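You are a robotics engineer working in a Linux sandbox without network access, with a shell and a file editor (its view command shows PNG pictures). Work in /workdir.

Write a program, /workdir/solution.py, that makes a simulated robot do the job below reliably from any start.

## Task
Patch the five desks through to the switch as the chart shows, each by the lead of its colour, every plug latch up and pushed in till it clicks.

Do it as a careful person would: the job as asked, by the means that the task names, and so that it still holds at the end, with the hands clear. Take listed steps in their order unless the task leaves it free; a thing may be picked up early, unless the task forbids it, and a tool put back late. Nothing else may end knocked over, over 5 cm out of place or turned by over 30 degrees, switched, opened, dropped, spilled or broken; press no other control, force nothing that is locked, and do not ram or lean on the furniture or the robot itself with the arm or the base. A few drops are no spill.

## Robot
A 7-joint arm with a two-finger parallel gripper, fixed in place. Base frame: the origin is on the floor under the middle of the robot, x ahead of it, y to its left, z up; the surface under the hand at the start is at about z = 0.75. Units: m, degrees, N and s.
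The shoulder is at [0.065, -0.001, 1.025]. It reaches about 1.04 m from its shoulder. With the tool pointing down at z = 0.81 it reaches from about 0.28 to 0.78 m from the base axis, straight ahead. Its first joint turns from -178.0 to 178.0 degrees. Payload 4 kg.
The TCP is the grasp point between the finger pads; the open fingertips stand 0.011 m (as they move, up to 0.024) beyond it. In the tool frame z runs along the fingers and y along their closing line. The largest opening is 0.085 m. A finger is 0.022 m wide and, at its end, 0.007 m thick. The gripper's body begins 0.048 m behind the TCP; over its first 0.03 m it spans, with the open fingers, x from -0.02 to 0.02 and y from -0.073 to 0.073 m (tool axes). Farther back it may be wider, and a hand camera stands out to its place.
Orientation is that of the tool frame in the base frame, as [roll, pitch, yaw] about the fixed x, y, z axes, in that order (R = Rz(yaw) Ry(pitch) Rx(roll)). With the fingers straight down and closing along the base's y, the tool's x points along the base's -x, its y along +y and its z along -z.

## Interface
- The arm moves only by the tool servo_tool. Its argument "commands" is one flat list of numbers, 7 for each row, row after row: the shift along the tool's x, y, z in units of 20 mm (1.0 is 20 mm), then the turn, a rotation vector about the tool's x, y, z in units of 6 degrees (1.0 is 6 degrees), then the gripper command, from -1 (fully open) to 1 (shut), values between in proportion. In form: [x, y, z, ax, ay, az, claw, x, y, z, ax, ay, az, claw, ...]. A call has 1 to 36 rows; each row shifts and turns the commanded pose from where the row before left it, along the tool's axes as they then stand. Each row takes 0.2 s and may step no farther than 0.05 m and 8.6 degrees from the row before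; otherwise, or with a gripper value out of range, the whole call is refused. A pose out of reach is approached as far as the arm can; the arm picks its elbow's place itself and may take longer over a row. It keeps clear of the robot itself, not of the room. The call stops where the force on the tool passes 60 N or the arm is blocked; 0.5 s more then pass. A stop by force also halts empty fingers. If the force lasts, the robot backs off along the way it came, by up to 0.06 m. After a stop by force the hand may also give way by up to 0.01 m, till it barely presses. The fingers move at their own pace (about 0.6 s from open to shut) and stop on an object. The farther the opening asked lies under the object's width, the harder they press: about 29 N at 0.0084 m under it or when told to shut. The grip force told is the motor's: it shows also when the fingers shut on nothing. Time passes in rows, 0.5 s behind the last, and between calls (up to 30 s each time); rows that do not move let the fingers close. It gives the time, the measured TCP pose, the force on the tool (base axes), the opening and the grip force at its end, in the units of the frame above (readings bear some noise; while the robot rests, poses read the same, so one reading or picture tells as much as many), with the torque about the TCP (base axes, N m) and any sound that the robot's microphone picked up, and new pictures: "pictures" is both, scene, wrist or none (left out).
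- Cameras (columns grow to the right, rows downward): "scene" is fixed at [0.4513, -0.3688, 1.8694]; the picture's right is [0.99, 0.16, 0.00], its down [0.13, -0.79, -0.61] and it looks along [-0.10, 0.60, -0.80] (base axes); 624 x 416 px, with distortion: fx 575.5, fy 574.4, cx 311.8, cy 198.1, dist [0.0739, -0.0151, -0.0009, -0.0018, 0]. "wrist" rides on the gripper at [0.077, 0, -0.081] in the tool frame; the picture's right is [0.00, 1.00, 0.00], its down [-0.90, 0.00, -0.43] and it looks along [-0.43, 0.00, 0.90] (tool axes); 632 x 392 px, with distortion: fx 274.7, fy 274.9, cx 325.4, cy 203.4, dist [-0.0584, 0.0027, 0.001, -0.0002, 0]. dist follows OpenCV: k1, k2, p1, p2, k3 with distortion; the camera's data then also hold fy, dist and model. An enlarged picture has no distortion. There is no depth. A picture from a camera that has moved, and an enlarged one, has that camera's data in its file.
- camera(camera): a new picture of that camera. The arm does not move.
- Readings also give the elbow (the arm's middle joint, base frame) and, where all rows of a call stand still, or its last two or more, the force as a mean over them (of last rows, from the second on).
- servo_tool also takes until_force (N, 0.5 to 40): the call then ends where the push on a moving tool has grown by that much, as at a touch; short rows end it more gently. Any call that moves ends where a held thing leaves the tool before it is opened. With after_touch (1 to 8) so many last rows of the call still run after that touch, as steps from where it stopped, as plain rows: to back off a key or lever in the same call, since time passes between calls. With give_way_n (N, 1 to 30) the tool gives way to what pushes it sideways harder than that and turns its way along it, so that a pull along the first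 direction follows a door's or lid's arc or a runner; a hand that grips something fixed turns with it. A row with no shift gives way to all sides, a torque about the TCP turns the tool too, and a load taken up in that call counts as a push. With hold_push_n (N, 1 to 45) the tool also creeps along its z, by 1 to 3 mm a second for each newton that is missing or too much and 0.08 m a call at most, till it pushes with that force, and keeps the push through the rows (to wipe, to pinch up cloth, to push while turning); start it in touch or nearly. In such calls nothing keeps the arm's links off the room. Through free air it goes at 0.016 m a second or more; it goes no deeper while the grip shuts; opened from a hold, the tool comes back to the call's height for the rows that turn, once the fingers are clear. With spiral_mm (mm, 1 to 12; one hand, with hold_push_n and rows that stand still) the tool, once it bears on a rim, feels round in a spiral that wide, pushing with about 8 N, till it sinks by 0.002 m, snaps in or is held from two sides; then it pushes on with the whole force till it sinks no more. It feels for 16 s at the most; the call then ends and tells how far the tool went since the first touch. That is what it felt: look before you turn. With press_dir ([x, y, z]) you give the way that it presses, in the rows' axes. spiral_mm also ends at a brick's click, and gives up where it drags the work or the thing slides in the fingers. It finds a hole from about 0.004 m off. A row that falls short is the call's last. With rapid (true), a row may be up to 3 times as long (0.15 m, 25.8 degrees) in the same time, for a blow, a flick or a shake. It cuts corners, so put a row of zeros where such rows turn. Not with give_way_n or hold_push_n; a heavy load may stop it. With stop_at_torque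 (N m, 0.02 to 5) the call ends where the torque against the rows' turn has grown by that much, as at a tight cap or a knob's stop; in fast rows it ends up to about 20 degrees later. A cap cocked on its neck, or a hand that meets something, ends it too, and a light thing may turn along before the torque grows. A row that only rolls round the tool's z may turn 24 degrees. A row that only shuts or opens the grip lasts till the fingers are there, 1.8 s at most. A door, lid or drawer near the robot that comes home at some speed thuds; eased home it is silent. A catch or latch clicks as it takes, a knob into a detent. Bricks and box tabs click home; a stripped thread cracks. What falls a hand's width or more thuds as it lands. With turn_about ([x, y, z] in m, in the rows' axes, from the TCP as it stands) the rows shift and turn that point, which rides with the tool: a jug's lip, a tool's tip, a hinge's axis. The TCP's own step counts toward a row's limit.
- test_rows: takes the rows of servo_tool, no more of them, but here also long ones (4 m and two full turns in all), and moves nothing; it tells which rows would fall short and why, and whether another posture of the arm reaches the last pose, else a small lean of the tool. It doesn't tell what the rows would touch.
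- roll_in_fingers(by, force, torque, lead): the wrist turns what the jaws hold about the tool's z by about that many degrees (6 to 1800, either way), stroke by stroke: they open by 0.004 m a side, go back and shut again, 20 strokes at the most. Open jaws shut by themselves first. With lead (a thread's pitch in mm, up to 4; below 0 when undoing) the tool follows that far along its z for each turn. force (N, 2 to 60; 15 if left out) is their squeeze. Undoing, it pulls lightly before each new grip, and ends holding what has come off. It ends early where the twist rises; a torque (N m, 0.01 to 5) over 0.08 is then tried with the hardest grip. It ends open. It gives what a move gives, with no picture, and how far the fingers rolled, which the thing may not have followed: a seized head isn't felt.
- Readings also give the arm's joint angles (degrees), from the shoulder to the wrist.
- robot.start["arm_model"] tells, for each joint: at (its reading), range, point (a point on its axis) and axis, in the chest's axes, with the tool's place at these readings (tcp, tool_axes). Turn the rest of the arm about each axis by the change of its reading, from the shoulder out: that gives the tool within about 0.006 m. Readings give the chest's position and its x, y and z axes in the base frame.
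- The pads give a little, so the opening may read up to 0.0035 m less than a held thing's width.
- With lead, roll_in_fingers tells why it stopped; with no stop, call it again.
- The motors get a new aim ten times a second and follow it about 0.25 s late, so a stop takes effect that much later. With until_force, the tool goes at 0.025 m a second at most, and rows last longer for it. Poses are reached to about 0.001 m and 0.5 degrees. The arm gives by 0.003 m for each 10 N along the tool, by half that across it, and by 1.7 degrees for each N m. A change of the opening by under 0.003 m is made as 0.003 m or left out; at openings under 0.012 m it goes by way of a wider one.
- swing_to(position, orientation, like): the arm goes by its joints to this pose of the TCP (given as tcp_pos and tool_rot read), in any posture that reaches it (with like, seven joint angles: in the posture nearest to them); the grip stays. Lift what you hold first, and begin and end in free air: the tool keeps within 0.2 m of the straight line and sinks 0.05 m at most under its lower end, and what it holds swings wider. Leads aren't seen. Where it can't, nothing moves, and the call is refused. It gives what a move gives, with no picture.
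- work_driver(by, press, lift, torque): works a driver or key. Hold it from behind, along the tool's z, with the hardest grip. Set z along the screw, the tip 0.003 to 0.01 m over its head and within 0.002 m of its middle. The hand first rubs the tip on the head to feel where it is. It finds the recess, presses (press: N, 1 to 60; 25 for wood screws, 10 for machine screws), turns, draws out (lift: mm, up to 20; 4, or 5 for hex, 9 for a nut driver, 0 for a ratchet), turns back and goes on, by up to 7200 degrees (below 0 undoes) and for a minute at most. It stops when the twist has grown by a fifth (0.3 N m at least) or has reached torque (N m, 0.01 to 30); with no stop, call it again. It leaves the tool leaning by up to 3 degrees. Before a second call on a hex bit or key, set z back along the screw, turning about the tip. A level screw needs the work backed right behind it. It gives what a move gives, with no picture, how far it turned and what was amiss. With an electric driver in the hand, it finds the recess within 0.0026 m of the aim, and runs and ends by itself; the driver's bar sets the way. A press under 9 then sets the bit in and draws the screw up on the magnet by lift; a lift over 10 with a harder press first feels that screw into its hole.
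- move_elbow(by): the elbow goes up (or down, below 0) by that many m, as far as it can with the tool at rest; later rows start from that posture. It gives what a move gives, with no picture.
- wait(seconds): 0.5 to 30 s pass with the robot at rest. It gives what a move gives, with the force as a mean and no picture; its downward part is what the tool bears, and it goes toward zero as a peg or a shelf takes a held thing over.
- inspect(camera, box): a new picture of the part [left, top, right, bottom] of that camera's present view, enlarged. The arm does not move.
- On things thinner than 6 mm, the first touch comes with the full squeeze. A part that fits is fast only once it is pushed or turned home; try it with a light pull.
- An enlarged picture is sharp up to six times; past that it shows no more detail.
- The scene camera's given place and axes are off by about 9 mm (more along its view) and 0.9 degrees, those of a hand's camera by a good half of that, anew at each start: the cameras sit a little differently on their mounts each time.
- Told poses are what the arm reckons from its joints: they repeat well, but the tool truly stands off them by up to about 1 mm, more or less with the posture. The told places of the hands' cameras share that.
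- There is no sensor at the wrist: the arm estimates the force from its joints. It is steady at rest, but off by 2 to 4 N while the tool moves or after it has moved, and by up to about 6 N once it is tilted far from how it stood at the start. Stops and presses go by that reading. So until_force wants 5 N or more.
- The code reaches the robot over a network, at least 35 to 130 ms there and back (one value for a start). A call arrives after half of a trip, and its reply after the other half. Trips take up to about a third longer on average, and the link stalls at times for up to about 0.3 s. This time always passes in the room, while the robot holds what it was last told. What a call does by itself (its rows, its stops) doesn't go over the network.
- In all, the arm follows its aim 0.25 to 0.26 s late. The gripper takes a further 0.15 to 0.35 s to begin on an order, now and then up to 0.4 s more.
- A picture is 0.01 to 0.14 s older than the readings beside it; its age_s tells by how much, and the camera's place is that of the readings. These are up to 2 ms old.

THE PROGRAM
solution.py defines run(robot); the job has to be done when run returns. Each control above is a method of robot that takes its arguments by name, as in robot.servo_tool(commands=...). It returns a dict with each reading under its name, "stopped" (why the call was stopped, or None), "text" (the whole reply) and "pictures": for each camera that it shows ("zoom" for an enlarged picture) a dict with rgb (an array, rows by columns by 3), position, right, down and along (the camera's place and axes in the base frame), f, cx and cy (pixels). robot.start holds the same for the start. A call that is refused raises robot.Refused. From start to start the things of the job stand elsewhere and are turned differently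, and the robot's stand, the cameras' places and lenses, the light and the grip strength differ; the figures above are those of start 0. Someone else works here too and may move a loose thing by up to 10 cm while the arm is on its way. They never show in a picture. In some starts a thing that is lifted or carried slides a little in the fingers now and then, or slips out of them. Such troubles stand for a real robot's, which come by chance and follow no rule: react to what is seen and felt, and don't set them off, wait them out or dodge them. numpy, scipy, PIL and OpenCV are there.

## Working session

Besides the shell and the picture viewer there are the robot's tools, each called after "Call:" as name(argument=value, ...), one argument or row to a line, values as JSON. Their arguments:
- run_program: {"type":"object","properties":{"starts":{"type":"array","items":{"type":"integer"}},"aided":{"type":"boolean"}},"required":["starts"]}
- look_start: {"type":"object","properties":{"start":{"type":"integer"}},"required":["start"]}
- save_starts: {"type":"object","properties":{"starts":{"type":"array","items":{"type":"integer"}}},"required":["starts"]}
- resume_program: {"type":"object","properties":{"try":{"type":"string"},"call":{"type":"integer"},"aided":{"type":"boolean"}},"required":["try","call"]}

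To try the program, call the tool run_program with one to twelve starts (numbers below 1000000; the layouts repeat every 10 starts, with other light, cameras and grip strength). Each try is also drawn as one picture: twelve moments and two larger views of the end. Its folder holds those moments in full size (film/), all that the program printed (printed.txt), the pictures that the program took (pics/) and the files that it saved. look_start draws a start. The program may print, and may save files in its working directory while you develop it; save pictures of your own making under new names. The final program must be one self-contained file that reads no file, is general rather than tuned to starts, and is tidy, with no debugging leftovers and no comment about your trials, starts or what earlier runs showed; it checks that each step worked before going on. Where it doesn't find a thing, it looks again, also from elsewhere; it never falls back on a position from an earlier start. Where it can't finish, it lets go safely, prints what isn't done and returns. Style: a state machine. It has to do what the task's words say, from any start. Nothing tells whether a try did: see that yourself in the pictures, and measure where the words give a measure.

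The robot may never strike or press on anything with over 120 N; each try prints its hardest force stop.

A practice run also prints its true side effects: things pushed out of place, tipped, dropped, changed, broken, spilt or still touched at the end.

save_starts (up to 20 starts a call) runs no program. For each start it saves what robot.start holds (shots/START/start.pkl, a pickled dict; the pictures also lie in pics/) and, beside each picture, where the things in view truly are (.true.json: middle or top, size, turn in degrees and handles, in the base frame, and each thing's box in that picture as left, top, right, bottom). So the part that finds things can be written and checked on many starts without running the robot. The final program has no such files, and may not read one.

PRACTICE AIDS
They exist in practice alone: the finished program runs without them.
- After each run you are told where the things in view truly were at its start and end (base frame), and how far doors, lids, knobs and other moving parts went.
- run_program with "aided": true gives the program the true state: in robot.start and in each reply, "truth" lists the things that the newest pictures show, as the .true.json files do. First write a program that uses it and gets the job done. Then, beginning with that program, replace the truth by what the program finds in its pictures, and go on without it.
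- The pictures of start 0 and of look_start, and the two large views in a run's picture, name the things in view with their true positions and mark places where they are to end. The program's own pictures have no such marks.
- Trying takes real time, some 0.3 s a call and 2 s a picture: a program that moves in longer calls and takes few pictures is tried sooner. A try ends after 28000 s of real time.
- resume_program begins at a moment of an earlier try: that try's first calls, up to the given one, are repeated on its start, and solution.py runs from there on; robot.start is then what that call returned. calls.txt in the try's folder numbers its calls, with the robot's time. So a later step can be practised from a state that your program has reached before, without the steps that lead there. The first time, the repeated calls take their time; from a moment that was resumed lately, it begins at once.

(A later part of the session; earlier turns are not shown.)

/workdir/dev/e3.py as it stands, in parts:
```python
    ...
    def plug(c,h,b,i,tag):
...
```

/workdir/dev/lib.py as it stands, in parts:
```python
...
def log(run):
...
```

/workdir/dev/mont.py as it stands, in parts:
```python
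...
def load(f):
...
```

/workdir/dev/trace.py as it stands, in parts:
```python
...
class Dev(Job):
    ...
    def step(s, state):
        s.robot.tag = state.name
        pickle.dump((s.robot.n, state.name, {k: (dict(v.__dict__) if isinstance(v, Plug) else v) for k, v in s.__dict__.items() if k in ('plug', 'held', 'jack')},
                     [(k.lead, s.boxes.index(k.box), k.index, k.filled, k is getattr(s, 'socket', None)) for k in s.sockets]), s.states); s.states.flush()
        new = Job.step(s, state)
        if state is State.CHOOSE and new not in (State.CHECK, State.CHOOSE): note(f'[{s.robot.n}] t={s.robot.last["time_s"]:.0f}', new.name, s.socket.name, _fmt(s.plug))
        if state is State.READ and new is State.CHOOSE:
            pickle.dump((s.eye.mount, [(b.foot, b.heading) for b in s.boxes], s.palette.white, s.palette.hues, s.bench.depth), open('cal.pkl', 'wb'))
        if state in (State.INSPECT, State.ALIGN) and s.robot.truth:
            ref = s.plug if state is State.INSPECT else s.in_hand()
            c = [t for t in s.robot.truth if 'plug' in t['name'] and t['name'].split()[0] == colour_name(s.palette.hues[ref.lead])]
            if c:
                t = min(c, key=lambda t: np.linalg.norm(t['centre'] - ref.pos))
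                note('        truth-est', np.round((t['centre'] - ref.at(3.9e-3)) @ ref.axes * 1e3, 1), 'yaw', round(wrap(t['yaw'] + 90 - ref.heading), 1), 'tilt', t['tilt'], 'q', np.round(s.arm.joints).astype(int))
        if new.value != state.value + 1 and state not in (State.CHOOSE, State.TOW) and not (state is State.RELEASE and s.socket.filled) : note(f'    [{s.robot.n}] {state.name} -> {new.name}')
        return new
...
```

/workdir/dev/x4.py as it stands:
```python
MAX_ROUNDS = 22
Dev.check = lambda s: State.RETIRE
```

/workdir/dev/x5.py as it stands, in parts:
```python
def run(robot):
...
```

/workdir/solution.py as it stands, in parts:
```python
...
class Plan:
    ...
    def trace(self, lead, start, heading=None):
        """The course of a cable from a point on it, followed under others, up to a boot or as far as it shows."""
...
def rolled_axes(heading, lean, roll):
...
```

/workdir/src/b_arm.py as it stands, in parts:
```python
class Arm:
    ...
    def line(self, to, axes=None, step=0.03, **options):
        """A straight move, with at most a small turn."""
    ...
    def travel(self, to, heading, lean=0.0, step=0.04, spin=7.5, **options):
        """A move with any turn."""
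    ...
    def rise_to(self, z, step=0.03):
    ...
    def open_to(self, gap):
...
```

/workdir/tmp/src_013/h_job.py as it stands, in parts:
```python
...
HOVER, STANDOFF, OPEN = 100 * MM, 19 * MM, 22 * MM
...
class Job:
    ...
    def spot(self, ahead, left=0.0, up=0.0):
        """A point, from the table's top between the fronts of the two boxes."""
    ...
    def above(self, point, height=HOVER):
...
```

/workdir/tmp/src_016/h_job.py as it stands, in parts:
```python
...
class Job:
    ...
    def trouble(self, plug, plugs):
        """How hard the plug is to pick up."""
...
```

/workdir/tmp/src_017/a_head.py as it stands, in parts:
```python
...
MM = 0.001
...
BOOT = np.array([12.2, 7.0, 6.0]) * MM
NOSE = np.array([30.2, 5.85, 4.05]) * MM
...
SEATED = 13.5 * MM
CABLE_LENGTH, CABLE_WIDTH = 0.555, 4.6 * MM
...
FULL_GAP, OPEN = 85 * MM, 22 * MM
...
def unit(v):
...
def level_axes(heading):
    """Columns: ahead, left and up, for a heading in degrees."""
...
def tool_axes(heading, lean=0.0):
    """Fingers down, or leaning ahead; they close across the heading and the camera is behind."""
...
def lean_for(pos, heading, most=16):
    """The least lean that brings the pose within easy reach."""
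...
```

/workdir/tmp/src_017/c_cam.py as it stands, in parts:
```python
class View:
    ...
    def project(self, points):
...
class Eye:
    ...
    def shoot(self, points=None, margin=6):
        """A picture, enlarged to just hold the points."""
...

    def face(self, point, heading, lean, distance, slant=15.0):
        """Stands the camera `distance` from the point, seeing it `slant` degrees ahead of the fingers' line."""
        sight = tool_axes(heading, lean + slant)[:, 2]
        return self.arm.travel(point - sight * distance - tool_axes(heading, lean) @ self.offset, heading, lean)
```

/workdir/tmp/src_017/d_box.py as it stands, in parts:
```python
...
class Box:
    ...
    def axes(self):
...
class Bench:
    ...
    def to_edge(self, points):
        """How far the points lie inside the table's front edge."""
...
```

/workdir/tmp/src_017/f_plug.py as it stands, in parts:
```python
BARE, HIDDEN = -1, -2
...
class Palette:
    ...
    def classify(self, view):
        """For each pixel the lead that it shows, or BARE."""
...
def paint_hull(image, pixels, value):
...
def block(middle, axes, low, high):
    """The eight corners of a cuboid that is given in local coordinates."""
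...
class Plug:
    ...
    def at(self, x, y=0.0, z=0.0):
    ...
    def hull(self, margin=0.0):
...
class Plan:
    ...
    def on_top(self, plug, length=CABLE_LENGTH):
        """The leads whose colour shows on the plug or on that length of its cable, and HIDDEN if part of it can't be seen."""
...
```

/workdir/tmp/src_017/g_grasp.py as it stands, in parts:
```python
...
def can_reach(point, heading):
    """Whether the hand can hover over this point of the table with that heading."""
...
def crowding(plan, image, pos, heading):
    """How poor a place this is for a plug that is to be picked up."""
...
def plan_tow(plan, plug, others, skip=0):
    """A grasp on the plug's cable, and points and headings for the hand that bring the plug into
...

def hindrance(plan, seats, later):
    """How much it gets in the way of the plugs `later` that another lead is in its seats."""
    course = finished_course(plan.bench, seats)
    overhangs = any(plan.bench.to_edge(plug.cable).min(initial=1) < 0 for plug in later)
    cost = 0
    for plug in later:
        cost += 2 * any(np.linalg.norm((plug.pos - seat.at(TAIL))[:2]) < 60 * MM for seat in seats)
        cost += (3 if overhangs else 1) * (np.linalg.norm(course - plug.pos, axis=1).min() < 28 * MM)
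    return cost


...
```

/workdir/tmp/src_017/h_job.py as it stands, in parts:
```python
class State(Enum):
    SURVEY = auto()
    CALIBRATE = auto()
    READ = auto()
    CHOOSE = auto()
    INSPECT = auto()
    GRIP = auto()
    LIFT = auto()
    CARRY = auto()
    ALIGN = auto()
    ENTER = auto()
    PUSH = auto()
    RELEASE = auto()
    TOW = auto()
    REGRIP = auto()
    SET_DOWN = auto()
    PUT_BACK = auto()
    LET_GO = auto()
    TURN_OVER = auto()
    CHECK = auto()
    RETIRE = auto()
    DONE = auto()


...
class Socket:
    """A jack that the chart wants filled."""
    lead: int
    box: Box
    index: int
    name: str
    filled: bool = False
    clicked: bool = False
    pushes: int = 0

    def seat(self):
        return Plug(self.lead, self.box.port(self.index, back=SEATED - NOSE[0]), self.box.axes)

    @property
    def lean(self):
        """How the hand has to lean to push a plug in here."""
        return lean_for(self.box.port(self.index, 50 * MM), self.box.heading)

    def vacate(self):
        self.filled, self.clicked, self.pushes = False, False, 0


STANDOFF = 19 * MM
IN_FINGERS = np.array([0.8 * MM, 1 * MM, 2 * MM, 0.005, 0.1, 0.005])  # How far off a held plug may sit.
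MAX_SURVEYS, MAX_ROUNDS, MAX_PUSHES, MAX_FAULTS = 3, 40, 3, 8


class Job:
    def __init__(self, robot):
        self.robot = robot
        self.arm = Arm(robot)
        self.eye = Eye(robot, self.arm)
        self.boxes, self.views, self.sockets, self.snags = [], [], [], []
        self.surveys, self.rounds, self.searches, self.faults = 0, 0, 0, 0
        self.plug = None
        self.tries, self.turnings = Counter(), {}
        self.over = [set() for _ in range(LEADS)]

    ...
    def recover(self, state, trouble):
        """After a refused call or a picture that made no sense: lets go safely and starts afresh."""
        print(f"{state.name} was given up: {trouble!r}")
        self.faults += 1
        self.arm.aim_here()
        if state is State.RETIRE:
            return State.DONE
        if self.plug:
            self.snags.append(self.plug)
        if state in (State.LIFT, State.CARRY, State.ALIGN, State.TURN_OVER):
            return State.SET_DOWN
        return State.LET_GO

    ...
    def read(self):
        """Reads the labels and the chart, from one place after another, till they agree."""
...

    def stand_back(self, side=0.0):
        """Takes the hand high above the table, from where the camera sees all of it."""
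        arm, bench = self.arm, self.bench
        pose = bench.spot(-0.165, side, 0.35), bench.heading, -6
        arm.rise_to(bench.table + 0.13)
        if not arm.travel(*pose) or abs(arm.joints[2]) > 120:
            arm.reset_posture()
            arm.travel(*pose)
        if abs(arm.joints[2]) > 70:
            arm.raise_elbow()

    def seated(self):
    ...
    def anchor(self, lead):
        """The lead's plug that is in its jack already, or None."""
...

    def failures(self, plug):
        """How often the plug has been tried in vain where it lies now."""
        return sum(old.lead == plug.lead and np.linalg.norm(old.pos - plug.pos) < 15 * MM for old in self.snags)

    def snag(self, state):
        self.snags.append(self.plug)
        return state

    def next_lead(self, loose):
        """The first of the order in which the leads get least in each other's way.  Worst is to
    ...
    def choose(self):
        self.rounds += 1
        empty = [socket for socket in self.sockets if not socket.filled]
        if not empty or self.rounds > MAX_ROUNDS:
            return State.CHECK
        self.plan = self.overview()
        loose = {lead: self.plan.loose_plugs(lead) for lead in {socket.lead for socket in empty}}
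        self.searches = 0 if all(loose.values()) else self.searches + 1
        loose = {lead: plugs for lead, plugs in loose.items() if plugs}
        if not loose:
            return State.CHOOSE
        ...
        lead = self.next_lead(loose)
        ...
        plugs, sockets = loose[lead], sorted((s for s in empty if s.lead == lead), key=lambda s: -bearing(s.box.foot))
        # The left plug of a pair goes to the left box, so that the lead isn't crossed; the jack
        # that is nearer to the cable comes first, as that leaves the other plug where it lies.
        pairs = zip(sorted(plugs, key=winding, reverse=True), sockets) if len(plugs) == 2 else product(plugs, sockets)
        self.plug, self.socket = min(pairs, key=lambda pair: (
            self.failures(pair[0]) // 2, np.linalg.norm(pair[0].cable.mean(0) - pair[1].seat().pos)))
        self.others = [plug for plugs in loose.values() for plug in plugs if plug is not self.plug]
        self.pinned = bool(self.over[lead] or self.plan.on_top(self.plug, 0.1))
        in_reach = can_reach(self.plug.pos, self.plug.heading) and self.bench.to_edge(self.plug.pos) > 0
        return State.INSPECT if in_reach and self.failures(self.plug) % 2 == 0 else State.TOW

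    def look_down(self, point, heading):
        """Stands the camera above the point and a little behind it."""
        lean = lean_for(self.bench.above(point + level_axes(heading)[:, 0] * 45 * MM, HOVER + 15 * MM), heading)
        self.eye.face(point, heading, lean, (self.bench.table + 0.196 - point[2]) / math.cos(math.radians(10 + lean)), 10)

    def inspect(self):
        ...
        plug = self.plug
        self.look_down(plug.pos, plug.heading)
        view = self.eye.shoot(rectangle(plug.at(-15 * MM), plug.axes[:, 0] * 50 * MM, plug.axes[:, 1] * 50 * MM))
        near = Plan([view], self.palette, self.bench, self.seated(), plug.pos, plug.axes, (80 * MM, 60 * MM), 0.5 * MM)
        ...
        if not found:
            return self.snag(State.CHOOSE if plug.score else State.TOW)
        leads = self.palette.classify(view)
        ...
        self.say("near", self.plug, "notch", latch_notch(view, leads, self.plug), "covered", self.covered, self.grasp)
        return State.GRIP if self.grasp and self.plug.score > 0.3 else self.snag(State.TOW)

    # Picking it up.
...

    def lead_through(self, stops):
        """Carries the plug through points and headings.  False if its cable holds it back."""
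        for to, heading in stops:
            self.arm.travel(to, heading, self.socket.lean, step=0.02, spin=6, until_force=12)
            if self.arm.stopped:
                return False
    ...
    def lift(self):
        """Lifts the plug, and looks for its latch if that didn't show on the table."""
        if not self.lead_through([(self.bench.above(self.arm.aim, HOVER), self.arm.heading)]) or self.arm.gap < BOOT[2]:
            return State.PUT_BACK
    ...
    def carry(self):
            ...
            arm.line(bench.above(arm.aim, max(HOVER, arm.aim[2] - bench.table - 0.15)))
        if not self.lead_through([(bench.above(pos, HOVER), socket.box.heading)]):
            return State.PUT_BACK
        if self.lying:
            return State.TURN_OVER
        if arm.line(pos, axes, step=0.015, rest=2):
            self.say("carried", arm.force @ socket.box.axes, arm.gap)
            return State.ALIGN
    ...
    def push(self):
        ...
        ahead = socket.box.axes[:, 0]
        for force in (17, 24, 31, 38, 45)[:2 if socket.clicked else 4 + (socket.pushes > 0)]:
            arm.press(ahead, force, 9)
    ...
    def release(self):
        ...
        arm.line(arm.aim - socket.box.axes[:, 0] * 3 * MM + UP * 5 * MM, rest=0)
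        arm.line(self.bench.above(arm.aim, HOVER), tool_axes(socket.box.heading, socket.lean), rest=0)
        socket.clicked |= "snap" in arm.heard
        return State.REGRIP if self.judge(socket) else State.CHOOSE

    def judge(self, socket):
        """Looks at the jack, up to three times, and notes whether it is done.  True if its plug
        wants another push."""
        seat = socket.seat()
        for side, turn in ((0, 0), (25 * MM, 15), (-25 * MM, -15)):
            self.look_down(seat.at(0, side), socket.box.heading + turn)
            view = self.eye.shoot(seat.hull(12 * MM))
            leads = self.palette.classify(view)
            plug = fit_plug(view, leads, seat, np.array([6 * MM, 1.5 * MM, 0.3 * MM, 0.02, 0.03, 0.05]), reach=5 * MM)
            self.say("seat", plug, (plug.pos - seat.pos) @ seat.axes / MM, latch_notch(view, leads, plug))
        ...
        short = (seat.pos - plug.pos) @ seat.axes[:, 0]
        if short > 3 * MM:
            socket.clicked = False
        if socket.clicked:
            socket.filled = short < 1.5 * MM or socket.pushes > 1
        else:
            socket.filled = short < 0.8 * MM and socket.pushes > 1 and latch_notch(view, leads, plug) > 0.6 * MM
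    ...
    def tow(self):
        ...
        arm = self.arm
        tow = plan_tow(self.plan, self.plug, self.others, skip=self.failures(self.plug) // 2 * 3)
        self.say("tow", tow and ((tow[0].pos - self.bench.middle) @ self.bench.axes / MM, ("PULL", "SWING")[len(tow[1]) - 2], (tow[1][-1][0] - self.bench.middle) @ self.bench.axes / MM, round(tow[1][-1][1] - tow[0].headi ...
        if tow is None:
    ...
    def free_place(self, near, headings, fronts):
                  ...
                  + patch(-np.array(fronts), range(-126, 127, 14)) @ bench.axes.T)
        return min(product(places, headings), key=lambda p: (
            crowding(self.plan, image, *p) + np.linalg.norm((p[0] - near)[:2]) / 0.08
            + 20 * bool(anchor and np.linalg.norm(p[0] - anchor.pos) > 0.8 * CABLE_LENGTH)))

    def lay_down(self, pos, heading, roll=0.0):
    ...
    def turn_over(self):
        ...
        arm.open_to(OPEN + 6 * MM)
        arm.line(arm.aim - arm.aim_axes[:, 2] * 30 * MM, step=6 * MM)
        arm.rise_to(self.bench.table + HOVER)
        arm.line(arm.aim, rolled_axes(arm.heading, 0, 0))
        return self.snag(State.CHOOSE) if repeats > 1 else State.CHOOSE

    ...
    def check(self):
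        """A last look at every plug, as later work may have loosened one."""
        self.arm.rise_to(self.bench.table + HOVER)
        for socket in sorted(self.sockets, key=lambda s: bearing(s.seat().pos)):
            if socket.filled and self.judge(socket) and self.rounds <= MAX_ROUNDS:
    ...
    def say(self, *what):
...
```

```bash
cd /workdir && python3 - <<'E'
def sub(p,*pairs):
    s=open(p).read()
    for old,new in pairs:
        assert s.count(old)==1,(p,old,s.count(old))
        s=s.replace(old,new)
    open(p,'w').write(s)
sub('src/c_cam.py',('''    def face(self, point, heading, lean, distance, slant=15.0):
        """Stands the camera `distance` from the point, seeing it `slant` degrees ahead of the fingers' line."""
        sight = tool_axes(heading, lean + slant)[:, 2]
        return self.arm.travel(point - sight * distance - tool_axes(heading, lean) @ self.offset, heading, lean)
''','''    def stance(self, point, heading, lean, distance, slant=15.0):
        """The hand's place, heading and lean that have the camera `distance` from the point, seeing
        it `slant` degrees ahead of the fingers' line."""
        sight = tool_axes(heading, lean + slant)[:, 2]
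        return point - sight * distance - tool_axes(heading, lean) @ self.offset, heading, lean

    def face(self, *stance):
        self.arm.travel(*self.stance(*stance))
'''))
sub('src/g_grasp.py',('''    overhangs = any(plan.bench.to_edge(plug.cable).min(initial=1) < 0 for plug in later)
''','''    weight, reach = (3, 45 * MM) if any(brink(plan.bench, plug) is not None for plug in later) else (1, 28 * MM)
'''),('''        cost += (3 if overhangs else 1) * (np.linalg.norm(course - plug.pos, axis=1).min() < 28 * MM)
''','''        cost += weight * (np.linalg.norm(course - plug.pos, axis=1).min() < reach)
'''),('''def hindrance(''','''def brink(bench, plug):
    """Where the plug's cable runs over the table's edge, or None."""
    return next((point for point in plug.cable if bench.to_edge(point) < 0), None)


def hindrance('''))
sub('src/h_job.py',
('''    CHOOSE = auto()
''','''    CHOOSE = auto()
    PICK = auto()
'''),
('''    pushes: int = 0

''','''    pushes: int = 0
    play: float = PLAY

'''),
('''        self.filled, self.clicked, self.pushes = False, False, 0


STANDOFF = 19 * MM
IN_FINGERS = np.array([0.8 * MM, 1 * MM, 2 * MM, 0.005, 0.1, 0.005])  # How far off a held plug may sit.
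MAX_SURVEYS, MAX_ROUNDS, MAX_PUSHES, MAX_FAULTS = 3, 40, 3, 8
''','''        self.filled, self.clicked, self.pushes, self.play = False, False, 0, PLAY
'''),
('''class State(Enum):''','''STANDOFF = 19 * MM
PLAY, UNLATCHED = 1.2 * MM, 2.5 * MM  # How far out a plug may seem when it is home, and when it surely isn't.
IN_FINGERS = np.array([0.8 * MM, 1 * MM, 2 * MM, 0.005, 0.1, 0.005])  # How far off a held plug may sit.
MAX_SURVEYS, MAX_ROUNDS, MAX_PUSHES, MAX_FAULTS = 3, 40, 3, 8


class Caught(Exception):
    """A cable holds the hand."""


class State(Enum):'''),
('''        self.plug = None
        self.tries''','''        self.chosen = None
        self.tries'''),
('''        if self.plug:
            self.snags.append(self.plug)
        if state in''','''        if self.chosen:
            self.snags.append(self.chosen)
        if state in'''),
('''    def stand_back(self, side=0.0):
        """Takes the hand high above the table, from where the camera sees all of it."""
        arm, bench = self.arm, self.bench
        pose = bench.spot(-0.165, side, 0.35), bench.heading, -6
        arm.rise_to(bench.table + 0.13)
        if not arm.travel(*pose) or abs(arm.joints[2]) > 120:
''','''    def withdraw(self, to, heading, lean):
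        """Moves the empty hand away from its work, feeling for a cable that has caught on a finger."""
        guard = {"until_force": 11} if len(self.seated()) > 1 else {}
        for _ in range(3):
            arrived = self.arm.travel(to, heading, lean, **guard)
            if not self.arm.stopped:
                return arrived
            self.unhook()
        raise Caught

    def unhook(self):
        """Opens wide and passes over the jacks: there the cable's own pull draws it off the finger."""
        arm, bench = self.arm, self.bench
        side = np.clip((arm.aim - bench.middle) @ bench.axes[:, 1], -0.1, 0.1)
        self.say("unhook", (arm.aim - bench.middle) @ bench.axes / MM, arm.force @ bench.axes)
        arm.line(bench.spot(-0.06, side, 0.11), until_force=20)
        if arm.pos[2] > bench.table + 0.08:
            arm.open_to(FULL_GAP)
            arm.line(bench.spot(0.02, side, 0.11), until_force=20)
            arm.line(bench.above(arm.aim, 0.28), until_force=11)
            arm.open_to(OPEN)

    def stand_back(self, side=0.0):
        """Takes the hand high above the table, from where the camera sees all of it."""
        arm, bench = self.arm, self.bench
        pose = bench.spot(-0.165, side, 0.35), bench.heading, -6
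        if arm.aim[2] < bench.table + 0.125:
            self.withdraw(bench.above(arm.aim, 0.13), arm.heading, arm.lean)
        if not self.withdraw(*pose) or abs(arm.joints[2]) > 120:
'''),
('''    def failures(self, plug):
        """How often the plug has been tried in vain where it lies now."""
        return sum(old.lead == plug.lead and np.linalg.norm(old.pos - plug.pos) < 15 * MM for old in self.snags)

    def snag(self, state):
        self.snags.append(self.plug)
''','''    def failures(self, plug):
        """How often the plug has been tried in vain where it lies now.  Out of reach counts as once."""
        out_of_reach = not can_reach(plug.pos, plug.heading) or self.bench.to_edge(plug.pos) < 0
        tries = sum(old.lead == plug.lead and np.linalg.norm(old.pos - plug.pos) < 15 * MM for old in self.snags)
        return 2 * tries + 1 if out_of_reach else tries

    def snag(self, state):
        self.snags.append(self.chosen)
'''),
('''        # The left plug of a pair goes to the left box, so that the lead isn't crossed; the jack
        # that is nearer to the cable comes first, as that leaves the other plug where it lies.
        pairs = zip(sorted(plugs, key=winding, reverse=True), sockets) if len(plugs) == 2 else product(plugs, sockets)
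        self.plug, self.socket = min(pairs, key=lambda pair: (
            self.failures(pair[0]) // 2, np.linalg.norm(pair[0].cable.mean(0) - pair[1].seat().pos)))
        self.others = [plug for plugs in loose.values() for plug in plugs if plug is not self.plug]
        self.pinned = bool(self.over[lead] or self.plan.on_top(self.plug, 0.1))
        in_reach = can_reach(self.plug.pos, self.plug.heading) and self.bench.to_edge(self.plug.pos) > 0
        return State.INSPECT if in_reach and self.failures(self.plug) % 2 == 0 else State.TOW

    def look_down(self, point, heading):
        """Stands the camera above the point and a little behind it."""
        lean = lean_for(self.bench.above(point + level_axes(heading)[:, 0] * 45 * MM, HOVER + 15 * MM), heading)
        self.eye.face(point, heading, lean, (self.bench.table + 0.196 - point[2]) / math.cos(math.radians(10 + lean)), 10)
''','''        # The left plug of a pair goes to the left box, so that the lead isn't crossed.
        self.pairs = list(zip(sorted(plugs, key=winding, reverse=True), sockets) if len(plugs) == 2 else product(plugs, sockets))
        self.loose, self.doubted = [plug for plugs in loose.values() for plug in plugs], []
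        return State.PICK

    def pick(self):
        """Of the lead's plugs, the one that gives least trouble.  Else the one whose jack is nearer
        to the cable, as that leaves the other plug where it lies."""
        self.plug, self.socket = min(self.pairs, key=lambda pair: (
            self.failures(pair[0]), not pair[0].score, pair[0] in self.doubted,
            np.linalg.norm(pair[0].cable.mean(0) - pair[1].seat().pos)))
        self.chosen, self.others = self.plug, [plug for plug in self.loose if plug is not self.plug]
        self.pinned = bool(self.over[self.plug.lead] or self.plan.on_top(self.plug, 0.1))
        return State.TOW if self.failures(self.plug) % 2 else State.INSPECT

    def overlook(self, point, heading):
        """The stance that has the camera above the point and a little behind it."""
        lean = lean_for(self.bench.above(point + level_axes(heading)[:, 0] * 45 * MM, HOVER + 15 * MM), heading)
        return self.eye.stance(point, heading, lean, (self.bench.table + 0.196 - point[2]) / math.cos(math.radians(10 + lean)), 10)
'''),
('''        self.look_down(plug.pos, plug.heading)
''','''        self.arm.travel(*self.overlook(plug.pos, plug.heading))
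'''),
('''State.CHOOSE if plug.score else State.TOW)''','''State.CHOOSE if plug.score else State.PICK)'''),
('''        return State.GRIP if self.grasp and self.plug.score > 0.3 else self.snag(State.TOW)
''','''        if not self.grasp or self.plug.score < 0.3:
            return self.snag(State.PICK)
        if not self.latch_up and len(self.pairs) > 1 and plug not in self.doubted:
            self.doubted.append(plug)
            return State.PICK
        return State.GRIP
'''),
('''    def lead_through(self, stops):
        """Carries the plug through points and headings.  False if its cable holds it back."""
        for to, heading in stops:
            self.arm.travel(to, heading, self.socket.lean, step=0.02, spin=6, until_force=12)
''','''    def lead_through(self, stops, force=12):
        """Carries the plug through points and headings.  False if its cable holds it back."""
        for to, heading in stops:
            self.arm.travel(to, heading, self.socket.lean, step=0.02, spin=6, until_force=force)
'''),
('''self.arm.heading)]) or self.arm.gap < BOOT[2]:''','''self.arm.heading)], 16) or self.arm.gap < BOOT[2]:'''),
('''        if not self.lead_through([(bench.above(pos, HOVER), socket.box.heading)]):
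            return State.PUT_BACK
        if self.lying:
            return State.TURN_OVER
        if arm.line(pos, axes, step=0.015, rest=2):
''','''        for rise in (40 * MM, -20 * MM, None):
            if self.lead_through([(bench.above(pos, HOVER), socket.box.heading)], 18):
                break
            self.say("held back", (arm.aim - bench.middle) @ bench.axes / MM, arm.force @ bench.axes)
            if rise is None or arm.gap < BOOT[2]:
                return State.PUT_BACK
            # Cables that bind on each other come free when they are slackened and drawn on another line.
            back = bench.above(arm.aim - unit((pos - arm.aim) * [1, 1, 0]) * 0.05 - bench.axes[:, 0] * 0.03, HOVER + rise)
            self.lead_through([(back, arm.heading)])
        if self.lying:
            return State.TURN_OVER
        if arm.line(pos, axes, step=0.015, rest=2):
'''),
('''[:2 if socket.clicked else 4 + (socket.pushes > 0)]:''','''[:5 if socket.pushes and not socket.clicked else 4]:'''),
('''        arm.line(self.bench.above(arm.aim, HOVER), tool_axes(socket.box.heading, socket.lean), rest=0)
        socket.clicked |= "snap" in arm.heard
        return State.REGRIP if self.judge(socket) else State.CHOOSE
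''','''        socket.clicked |= "snap" in arm.heard
        self.withdraw(self.bench.above(arm.aim, HOVER), socket.box.heading, socket.lean)
        if self.judge(socket):
            return State.REGRIP
        if socket.filled:
            self.snags.clear()
        return State.CHOOSE
'''),
('''            self.look_down(seat.at(0, side), socket.box.heading + turn)
            view = self.eye.shoot(seat.hull(12 * MM))
            leads = self.palette.classify(view)
''','''            self.withdraw(*self.overlook(seat.at(0, side), socket.box.heading + turn))
            view = self.eye.shoot(seat.hull(12 * MM))
            leads = self.palette.classify(view)
            paint_hull(leads, view.project(block(seat.pos, seat.axes, [NOSE[0] - SEATED, -0.03, 8 * MM], [0.06, 0.03, 0.03])), BARE)
'''),
('''        if short > 3 * MM:
            socket.clicked = False
        if socket.clicked:
            socket.filled = short < 1.5 * MM or socket.pushes > 1
''','''        socket.clicked &= short < UNLATCHED
        if socket.clicked:
            socket.filled = short < socket.play
            socket.play = max(PLAY, short + 0.8 * MM) if socket.filled else UNLATCHED
'''),
('''        tow = plan_tow(self.plan, self.plug, self.others, skip=self.failures(self.plug) // 2 * 3)
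''','''        self.plug = self.chosen
        tow = plan_tow(self.plan, self.plug, self.others, skip=self.failures(self.plug) // 2 * 3)
'''),
('''        return min(product(places, headings), key=lambda p: (
            crowding(self.plan, image, *p) + np.linalg.norm((p[0] - near)[:2]) / 0.08
            + 20 * bool(anchor and np.linalg.norm(p[0] - anchor.pos) > 0.8 * CABLE_LENGTH)))
''','''        edge = brink(bench, self.chosen)

        def cost(pos, heading):
            if anchor:
                risk = 20 * (np.linalg.norm(pos - anchor.pos) > 0.8 * CABLE_LENGTH)
            else:
                # A lead that hangs over the edge mustn't be paid out any farther.
                risk = edge is not None and max(0, np.linalg.norm(self.chosen.pos - edge) + 0.05 - np.linalg.norm(pos - edge)) / (5 * MM)
            return crowding(self.plan, image, pos, heading) + np.linalg.norm((pos - near)[:2]) / 0.08 + risk

        return min(product(places, headings), key=lambda place: cost(*place))
'''),
('''        self.arm.rise_to(self.bench.table + HOVER)
        for socket in sorted(''','''        for socket in sorted('''),
('''        """A last look at every plug, as later work may have loosened one."""
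''','''        """A last look at every plug, as later work may have loosened one."""
        self.stand_back()
'''),
)
E
grep -n "self.plug = self.chosen" -B3 -A3 src/h_job.py | head -20; cat dev/brief.py | head -50
```

```text
550-    def tow(self):
551-        """Draws a plug that the fingers can't get at into the open by its cable."""
552-        arm = self.arm
553:        self.plug = self.chosen
554-        tow = plan_tow(self.plan, self.plug, self.others, skip=self.failures(self.plug) // 2 * 3)
555-        self.say("tow", tow and ((tow[0].pos - self.bench.middle) @ self.bench.axes / MM, ("PULL", "SWING")[len(tow[1]) - 2], (tow[1][-1][0] - self.bench.middle) @ self.bench.axes / MM, round(tow[1][-1][1] - tow[0].heading)))
556-        if tow is None:
import sys,re
for r in sys.argv[1:]:
    print('=====',r); line=''
    for l in open(f'/workdir/runs/{r}/notes.txt'):
        l=l.rstrip(); m=re.match(r'\[(\d+)\] t=(\d+) (\w+) (\w+) lead in (\w+) P\d\((.*?),(.*?),.*? y(\S+) .* s(\S+)\)',l)
        if m:
            if line: print(line)
            line=f'{m[1]} {m[3][:3]} {m[4][:3]}>{m[5]} ({float(m[6]):.3f},{float(m[7]):.3f}) {float(m[8]):.0f} s{m[9]}';continue
        s=re.sub(r'^\s*\[\d+\] ','',l).strip()
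        if s.startswith('near'):
            m=re.search(r's(\S+)\) notch (\S+) covered (\w+) (.*)',s); line+=f' |n{m[1]} k{float(m[2])*1e3:.1f}{" cov" if m[3]=="True" else ""} {m[4].replace("gap","").replace("roll","r").replace("run","u")}'
        elif s.startswith('truth-est'):
            m=re.match(r'truth-est \[(.*?)\] yaw (\S+) tilt (\S+)',s); v=[float(x) for x in m[1].split()]
            if max(map(abs,v))>1.7 or abs(float(m[2]))>2: line+=f' ERR{v} y{m[2]} t{m[3]}'
        elif s.startswith('touched'):
            w=s.split(); line+=f' h{float(w[1])*1e3:.0f}'+(f' g{float(w[3])*1e3:.1f}' if len(w)>3 else '')
        elif s.startswith('shut'): line+=f' g{float(s.split()[1])*1e3:.1f}'
        elif s.startswith('carried'):
            v=[float(x) for x in re.search(r'\[(.*?)\]',s)[1].split()]
            if max(map(abs,v))>4.5: line+=f' F{v}'
        elif s.startswith('align'):
            m=re.search(r' p(\S+) r\S+ s(\S+)\) \[(.*?)\] (\w+) (\[.*?\]|\w+) (\S+)',s); v=[round(float(x),1) for x in m[3].split()]
            line+=f' |a{m[2]} p{m[1]} x{v[0]} z{v[2]} k{float(m[6])*1e3:.1f}'+(' NONOSE' if m[4]=='False' else '')+(' NOJACK' if m[5]=='False' else '')
        elif s.startswith('met'): line+=f' m{float(s.split()[1])*1e3:.0f}'
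        elif s.startswith('pressed'): line+=f' P{s.split()[1]}'+('!' if 'snap' in s else '')
        elif s.startswith('home') or s.startswith('order') or s.startswith('calibrated'): pass
        elif s.startswith('lay'): line+=' '+re.sub(r'\s+',' ',s).replace(' 0. ]',']').replace('. ',' ').replace('[ ','[')
        elif s.startswith('pinned'): line+=' LOW' if 'True' in s else ''
        elif s.startswith('lifted'): line+=f' lk{float(s.split()[-1])*1e3:.1f}'
        elif s.startswith('spiral'): line+=f' sp{float(s.split()[1])*1e3:.0f}'
        elif s.startswith('seat'):
            m=re.search(r's(\S+)\) \[\s*(\S+)',s); line+=f' S{float(m[2]):.1f}k{float(s.split()[-1])*1e3:.1f}'+(f'(s{m[1]})' if float(m[1])<0.7 else '')
        elif s.startswith('tow'): line+=' tow'+(' None' if 'None' in s else re.sub(r'\s+',' ',s[3:]).replace(' 0.7748',''))
        elif s.startswith('chart') or s.startswith('File') or s.startswith('~') or s.startswith('^'): pass
        elif '->' in s: line+=' >'+s.split('-> ')[1][:6]
        else: line+=' ['+s[:90]+']'
    print(line)
```

```bash
cd /workdir && python3 - <<'E'
def sub(p,*pairs):
    s=open(p).read()
    for old,new in pairs:
        assert s.count(old)==1,(p,old,s.count(old))
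        s=s.replace(old,new)
    open(p,'w').write(s)
sub('src/h_job.py',('''        self.plug = self.chosen
        tow =''','''        tow ='''),
('''        arm.line(arm.aim - arm.aim_axes[:, 2] * 30 * MM, step=6 * MM)
        arm.rise_to(self.bench.table + HOVER)
        arm.line(arm.aim, rolled_axes(arm.heading, 0, 0))
''','''        arm.line(arm.aim - arm.aim_axes[:, 2] * 30 * MM, step=6 * MM, until_force=11)
        arm.line(self.bench.above(arm.aim, HOVER), until_force=11)
'''))
sub('dev/trace.py',("if state is State.CHOOSE and new not in (State.CHECK, State.CHOOSE):","if state is State.PICK:"),
("state not in (State.CHOOSE, State.TOW)","state not in (State.CHOOSE, State.PICK, State.TOW)"))
open('dev/x4.py','w').write('MAX_ROUNDS = 24\n')
E
./build.sh dev/hook.py dev/trace.py dev/x4.py && python3 -m pyflakes solution.py 2>&1 | head; grep -n "eye.face\|look_down" src/*.py; cp -r src tmp/src_021
```

```text
python3.13: No module named pyflakes
src/h_job.py:114:            self.eye.face(SHOULDER * [1, 1, 0] + level_axes(azimuth) @ [reach, 0, TABLE_Z + BOX_HEIGHT], azimuth, lean, distance)
src/h_job.py:127:            self.eye.face(box.foot + UP * 45 * MM, box.heading + turn + 5 * (self.surveys - 1), lean, distance, slant)
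src/h_job.py:145:            self.eye.face(middle, bench.heading, lean, distance)
src/h_job.py:153:                self.eye.face(box.port(2.5, BOX_HEIGHT, LABEL_BACK), box.heading, lean - 30, 0.28)
```

```bash
cd /workdir && cat > dev/replay.py <<'E'
# feeds a logged run's replies to the present code, picture by picture, to catch slips in the code
exec(open('/workdir/dev/lib.py').read())
import traceback
L=log(sys.argv[1]);start=pickle.load(open('/workdir/shots/0/start.pkl','rb'))
class R:
    class Refused(Exception): pass
    def __init__(s): s.start=start;s.i=0;s.last=L[0][4]
    def __getattr__(s,name):
        def call(**k):
            if name=='inspect':
                while s.i<len(L) and L[s.i][1]!='inspect': s.i+=1
                if s.i>=len(L): print('log ended');sys.exit()
                s.i+=1;return L[s.i-1][4]
            if s.i<len(L) and L[s.i][1]!='inspect': s.last=L[s.i][4];s.i+=1
            return s.last
        return call
class J(Job):
    def step(s,state): print(state.name[:5],end=' ',flush=True);return Job.step(s,state)
    def recover(s,state,t): traceback.print_exc();sys.exit()
J(R()).run()
E
timeout 500 python3 dev/replay.py 017_start70 2>&1 | tail -12 | cut -c1-900
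```

```text
    self.f = self.fun_wrapped(xp_copy(self.x))
             ~~~~~~~~~~~~~~~~^^^^^^^^^^^^^^^^^
    return np.atleast_1d(self.fun(x))
                         ~~~~~~~~^^^
    return self.f(x, *self.args, **self.kwargs)
           ~~~~~~^^^^^^^^^^^^^^^^^^^^^^^^^^^^^^
  File "/workdir/src/f_plug.py", line 250, in residuals
    misses = np.tanh(distances(x, pixels) / limit) * limit / (0.2 * MM) * math.sqrt(pixel / (8 * MM))
                                                                          ~~~~~~~~~^^^^^^^^^^^^^^^^^^
ValueError: math domain error
```

```bash
cd /workdir && sed -i 's/def recover(s,state,t): .*/def recover(s,state,t): s.faults=0;print("<"+repr(t)[:60]+">",end=" ");return Job.recover(s,state,t)/' dev/replay.py && timeout 550 python3 dev/replay.py 017_start70 2>&1 | tail -12 | cut -c1-1500
```

```text
SURVE CALIB READ CHOOS PICK INSPE GRIP LIFT CARRY ALIGN ENTER PUSH RELEA CHOOS PICK INSPE GRIP LIFT CARRY ALIGN ENTER PUSH RELEA CHOOS PICK INSPE GRIP LIFT CARRY ALIGN ENTER PUSH RELEA CHOOS PICK INSPE GRIP LIFT CARRY ALIGN ENTER PUSH RELEA CHOOS PICK INSPE GRIP LIFT CARRY ALIGN ENTER PUSH RELEA CHOOS PICK INSPE GRIP LIFT CARRY ALIGN ENTER PUSH RELEA CHOOS PICK INSPE PICK INSPE CHOOS PICK INSPE CHOOS PICK INSPE PICK INSPE GRIP LIFT CARRY ALIGN <ValueError('math domain error')> ALIGN was given up: ValueError('math domain error')
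SET_D LET_G CHOOS PICK INSPE CHOOS PICK INSPE CHOOS PICK INSPE CHOOS log ended
```

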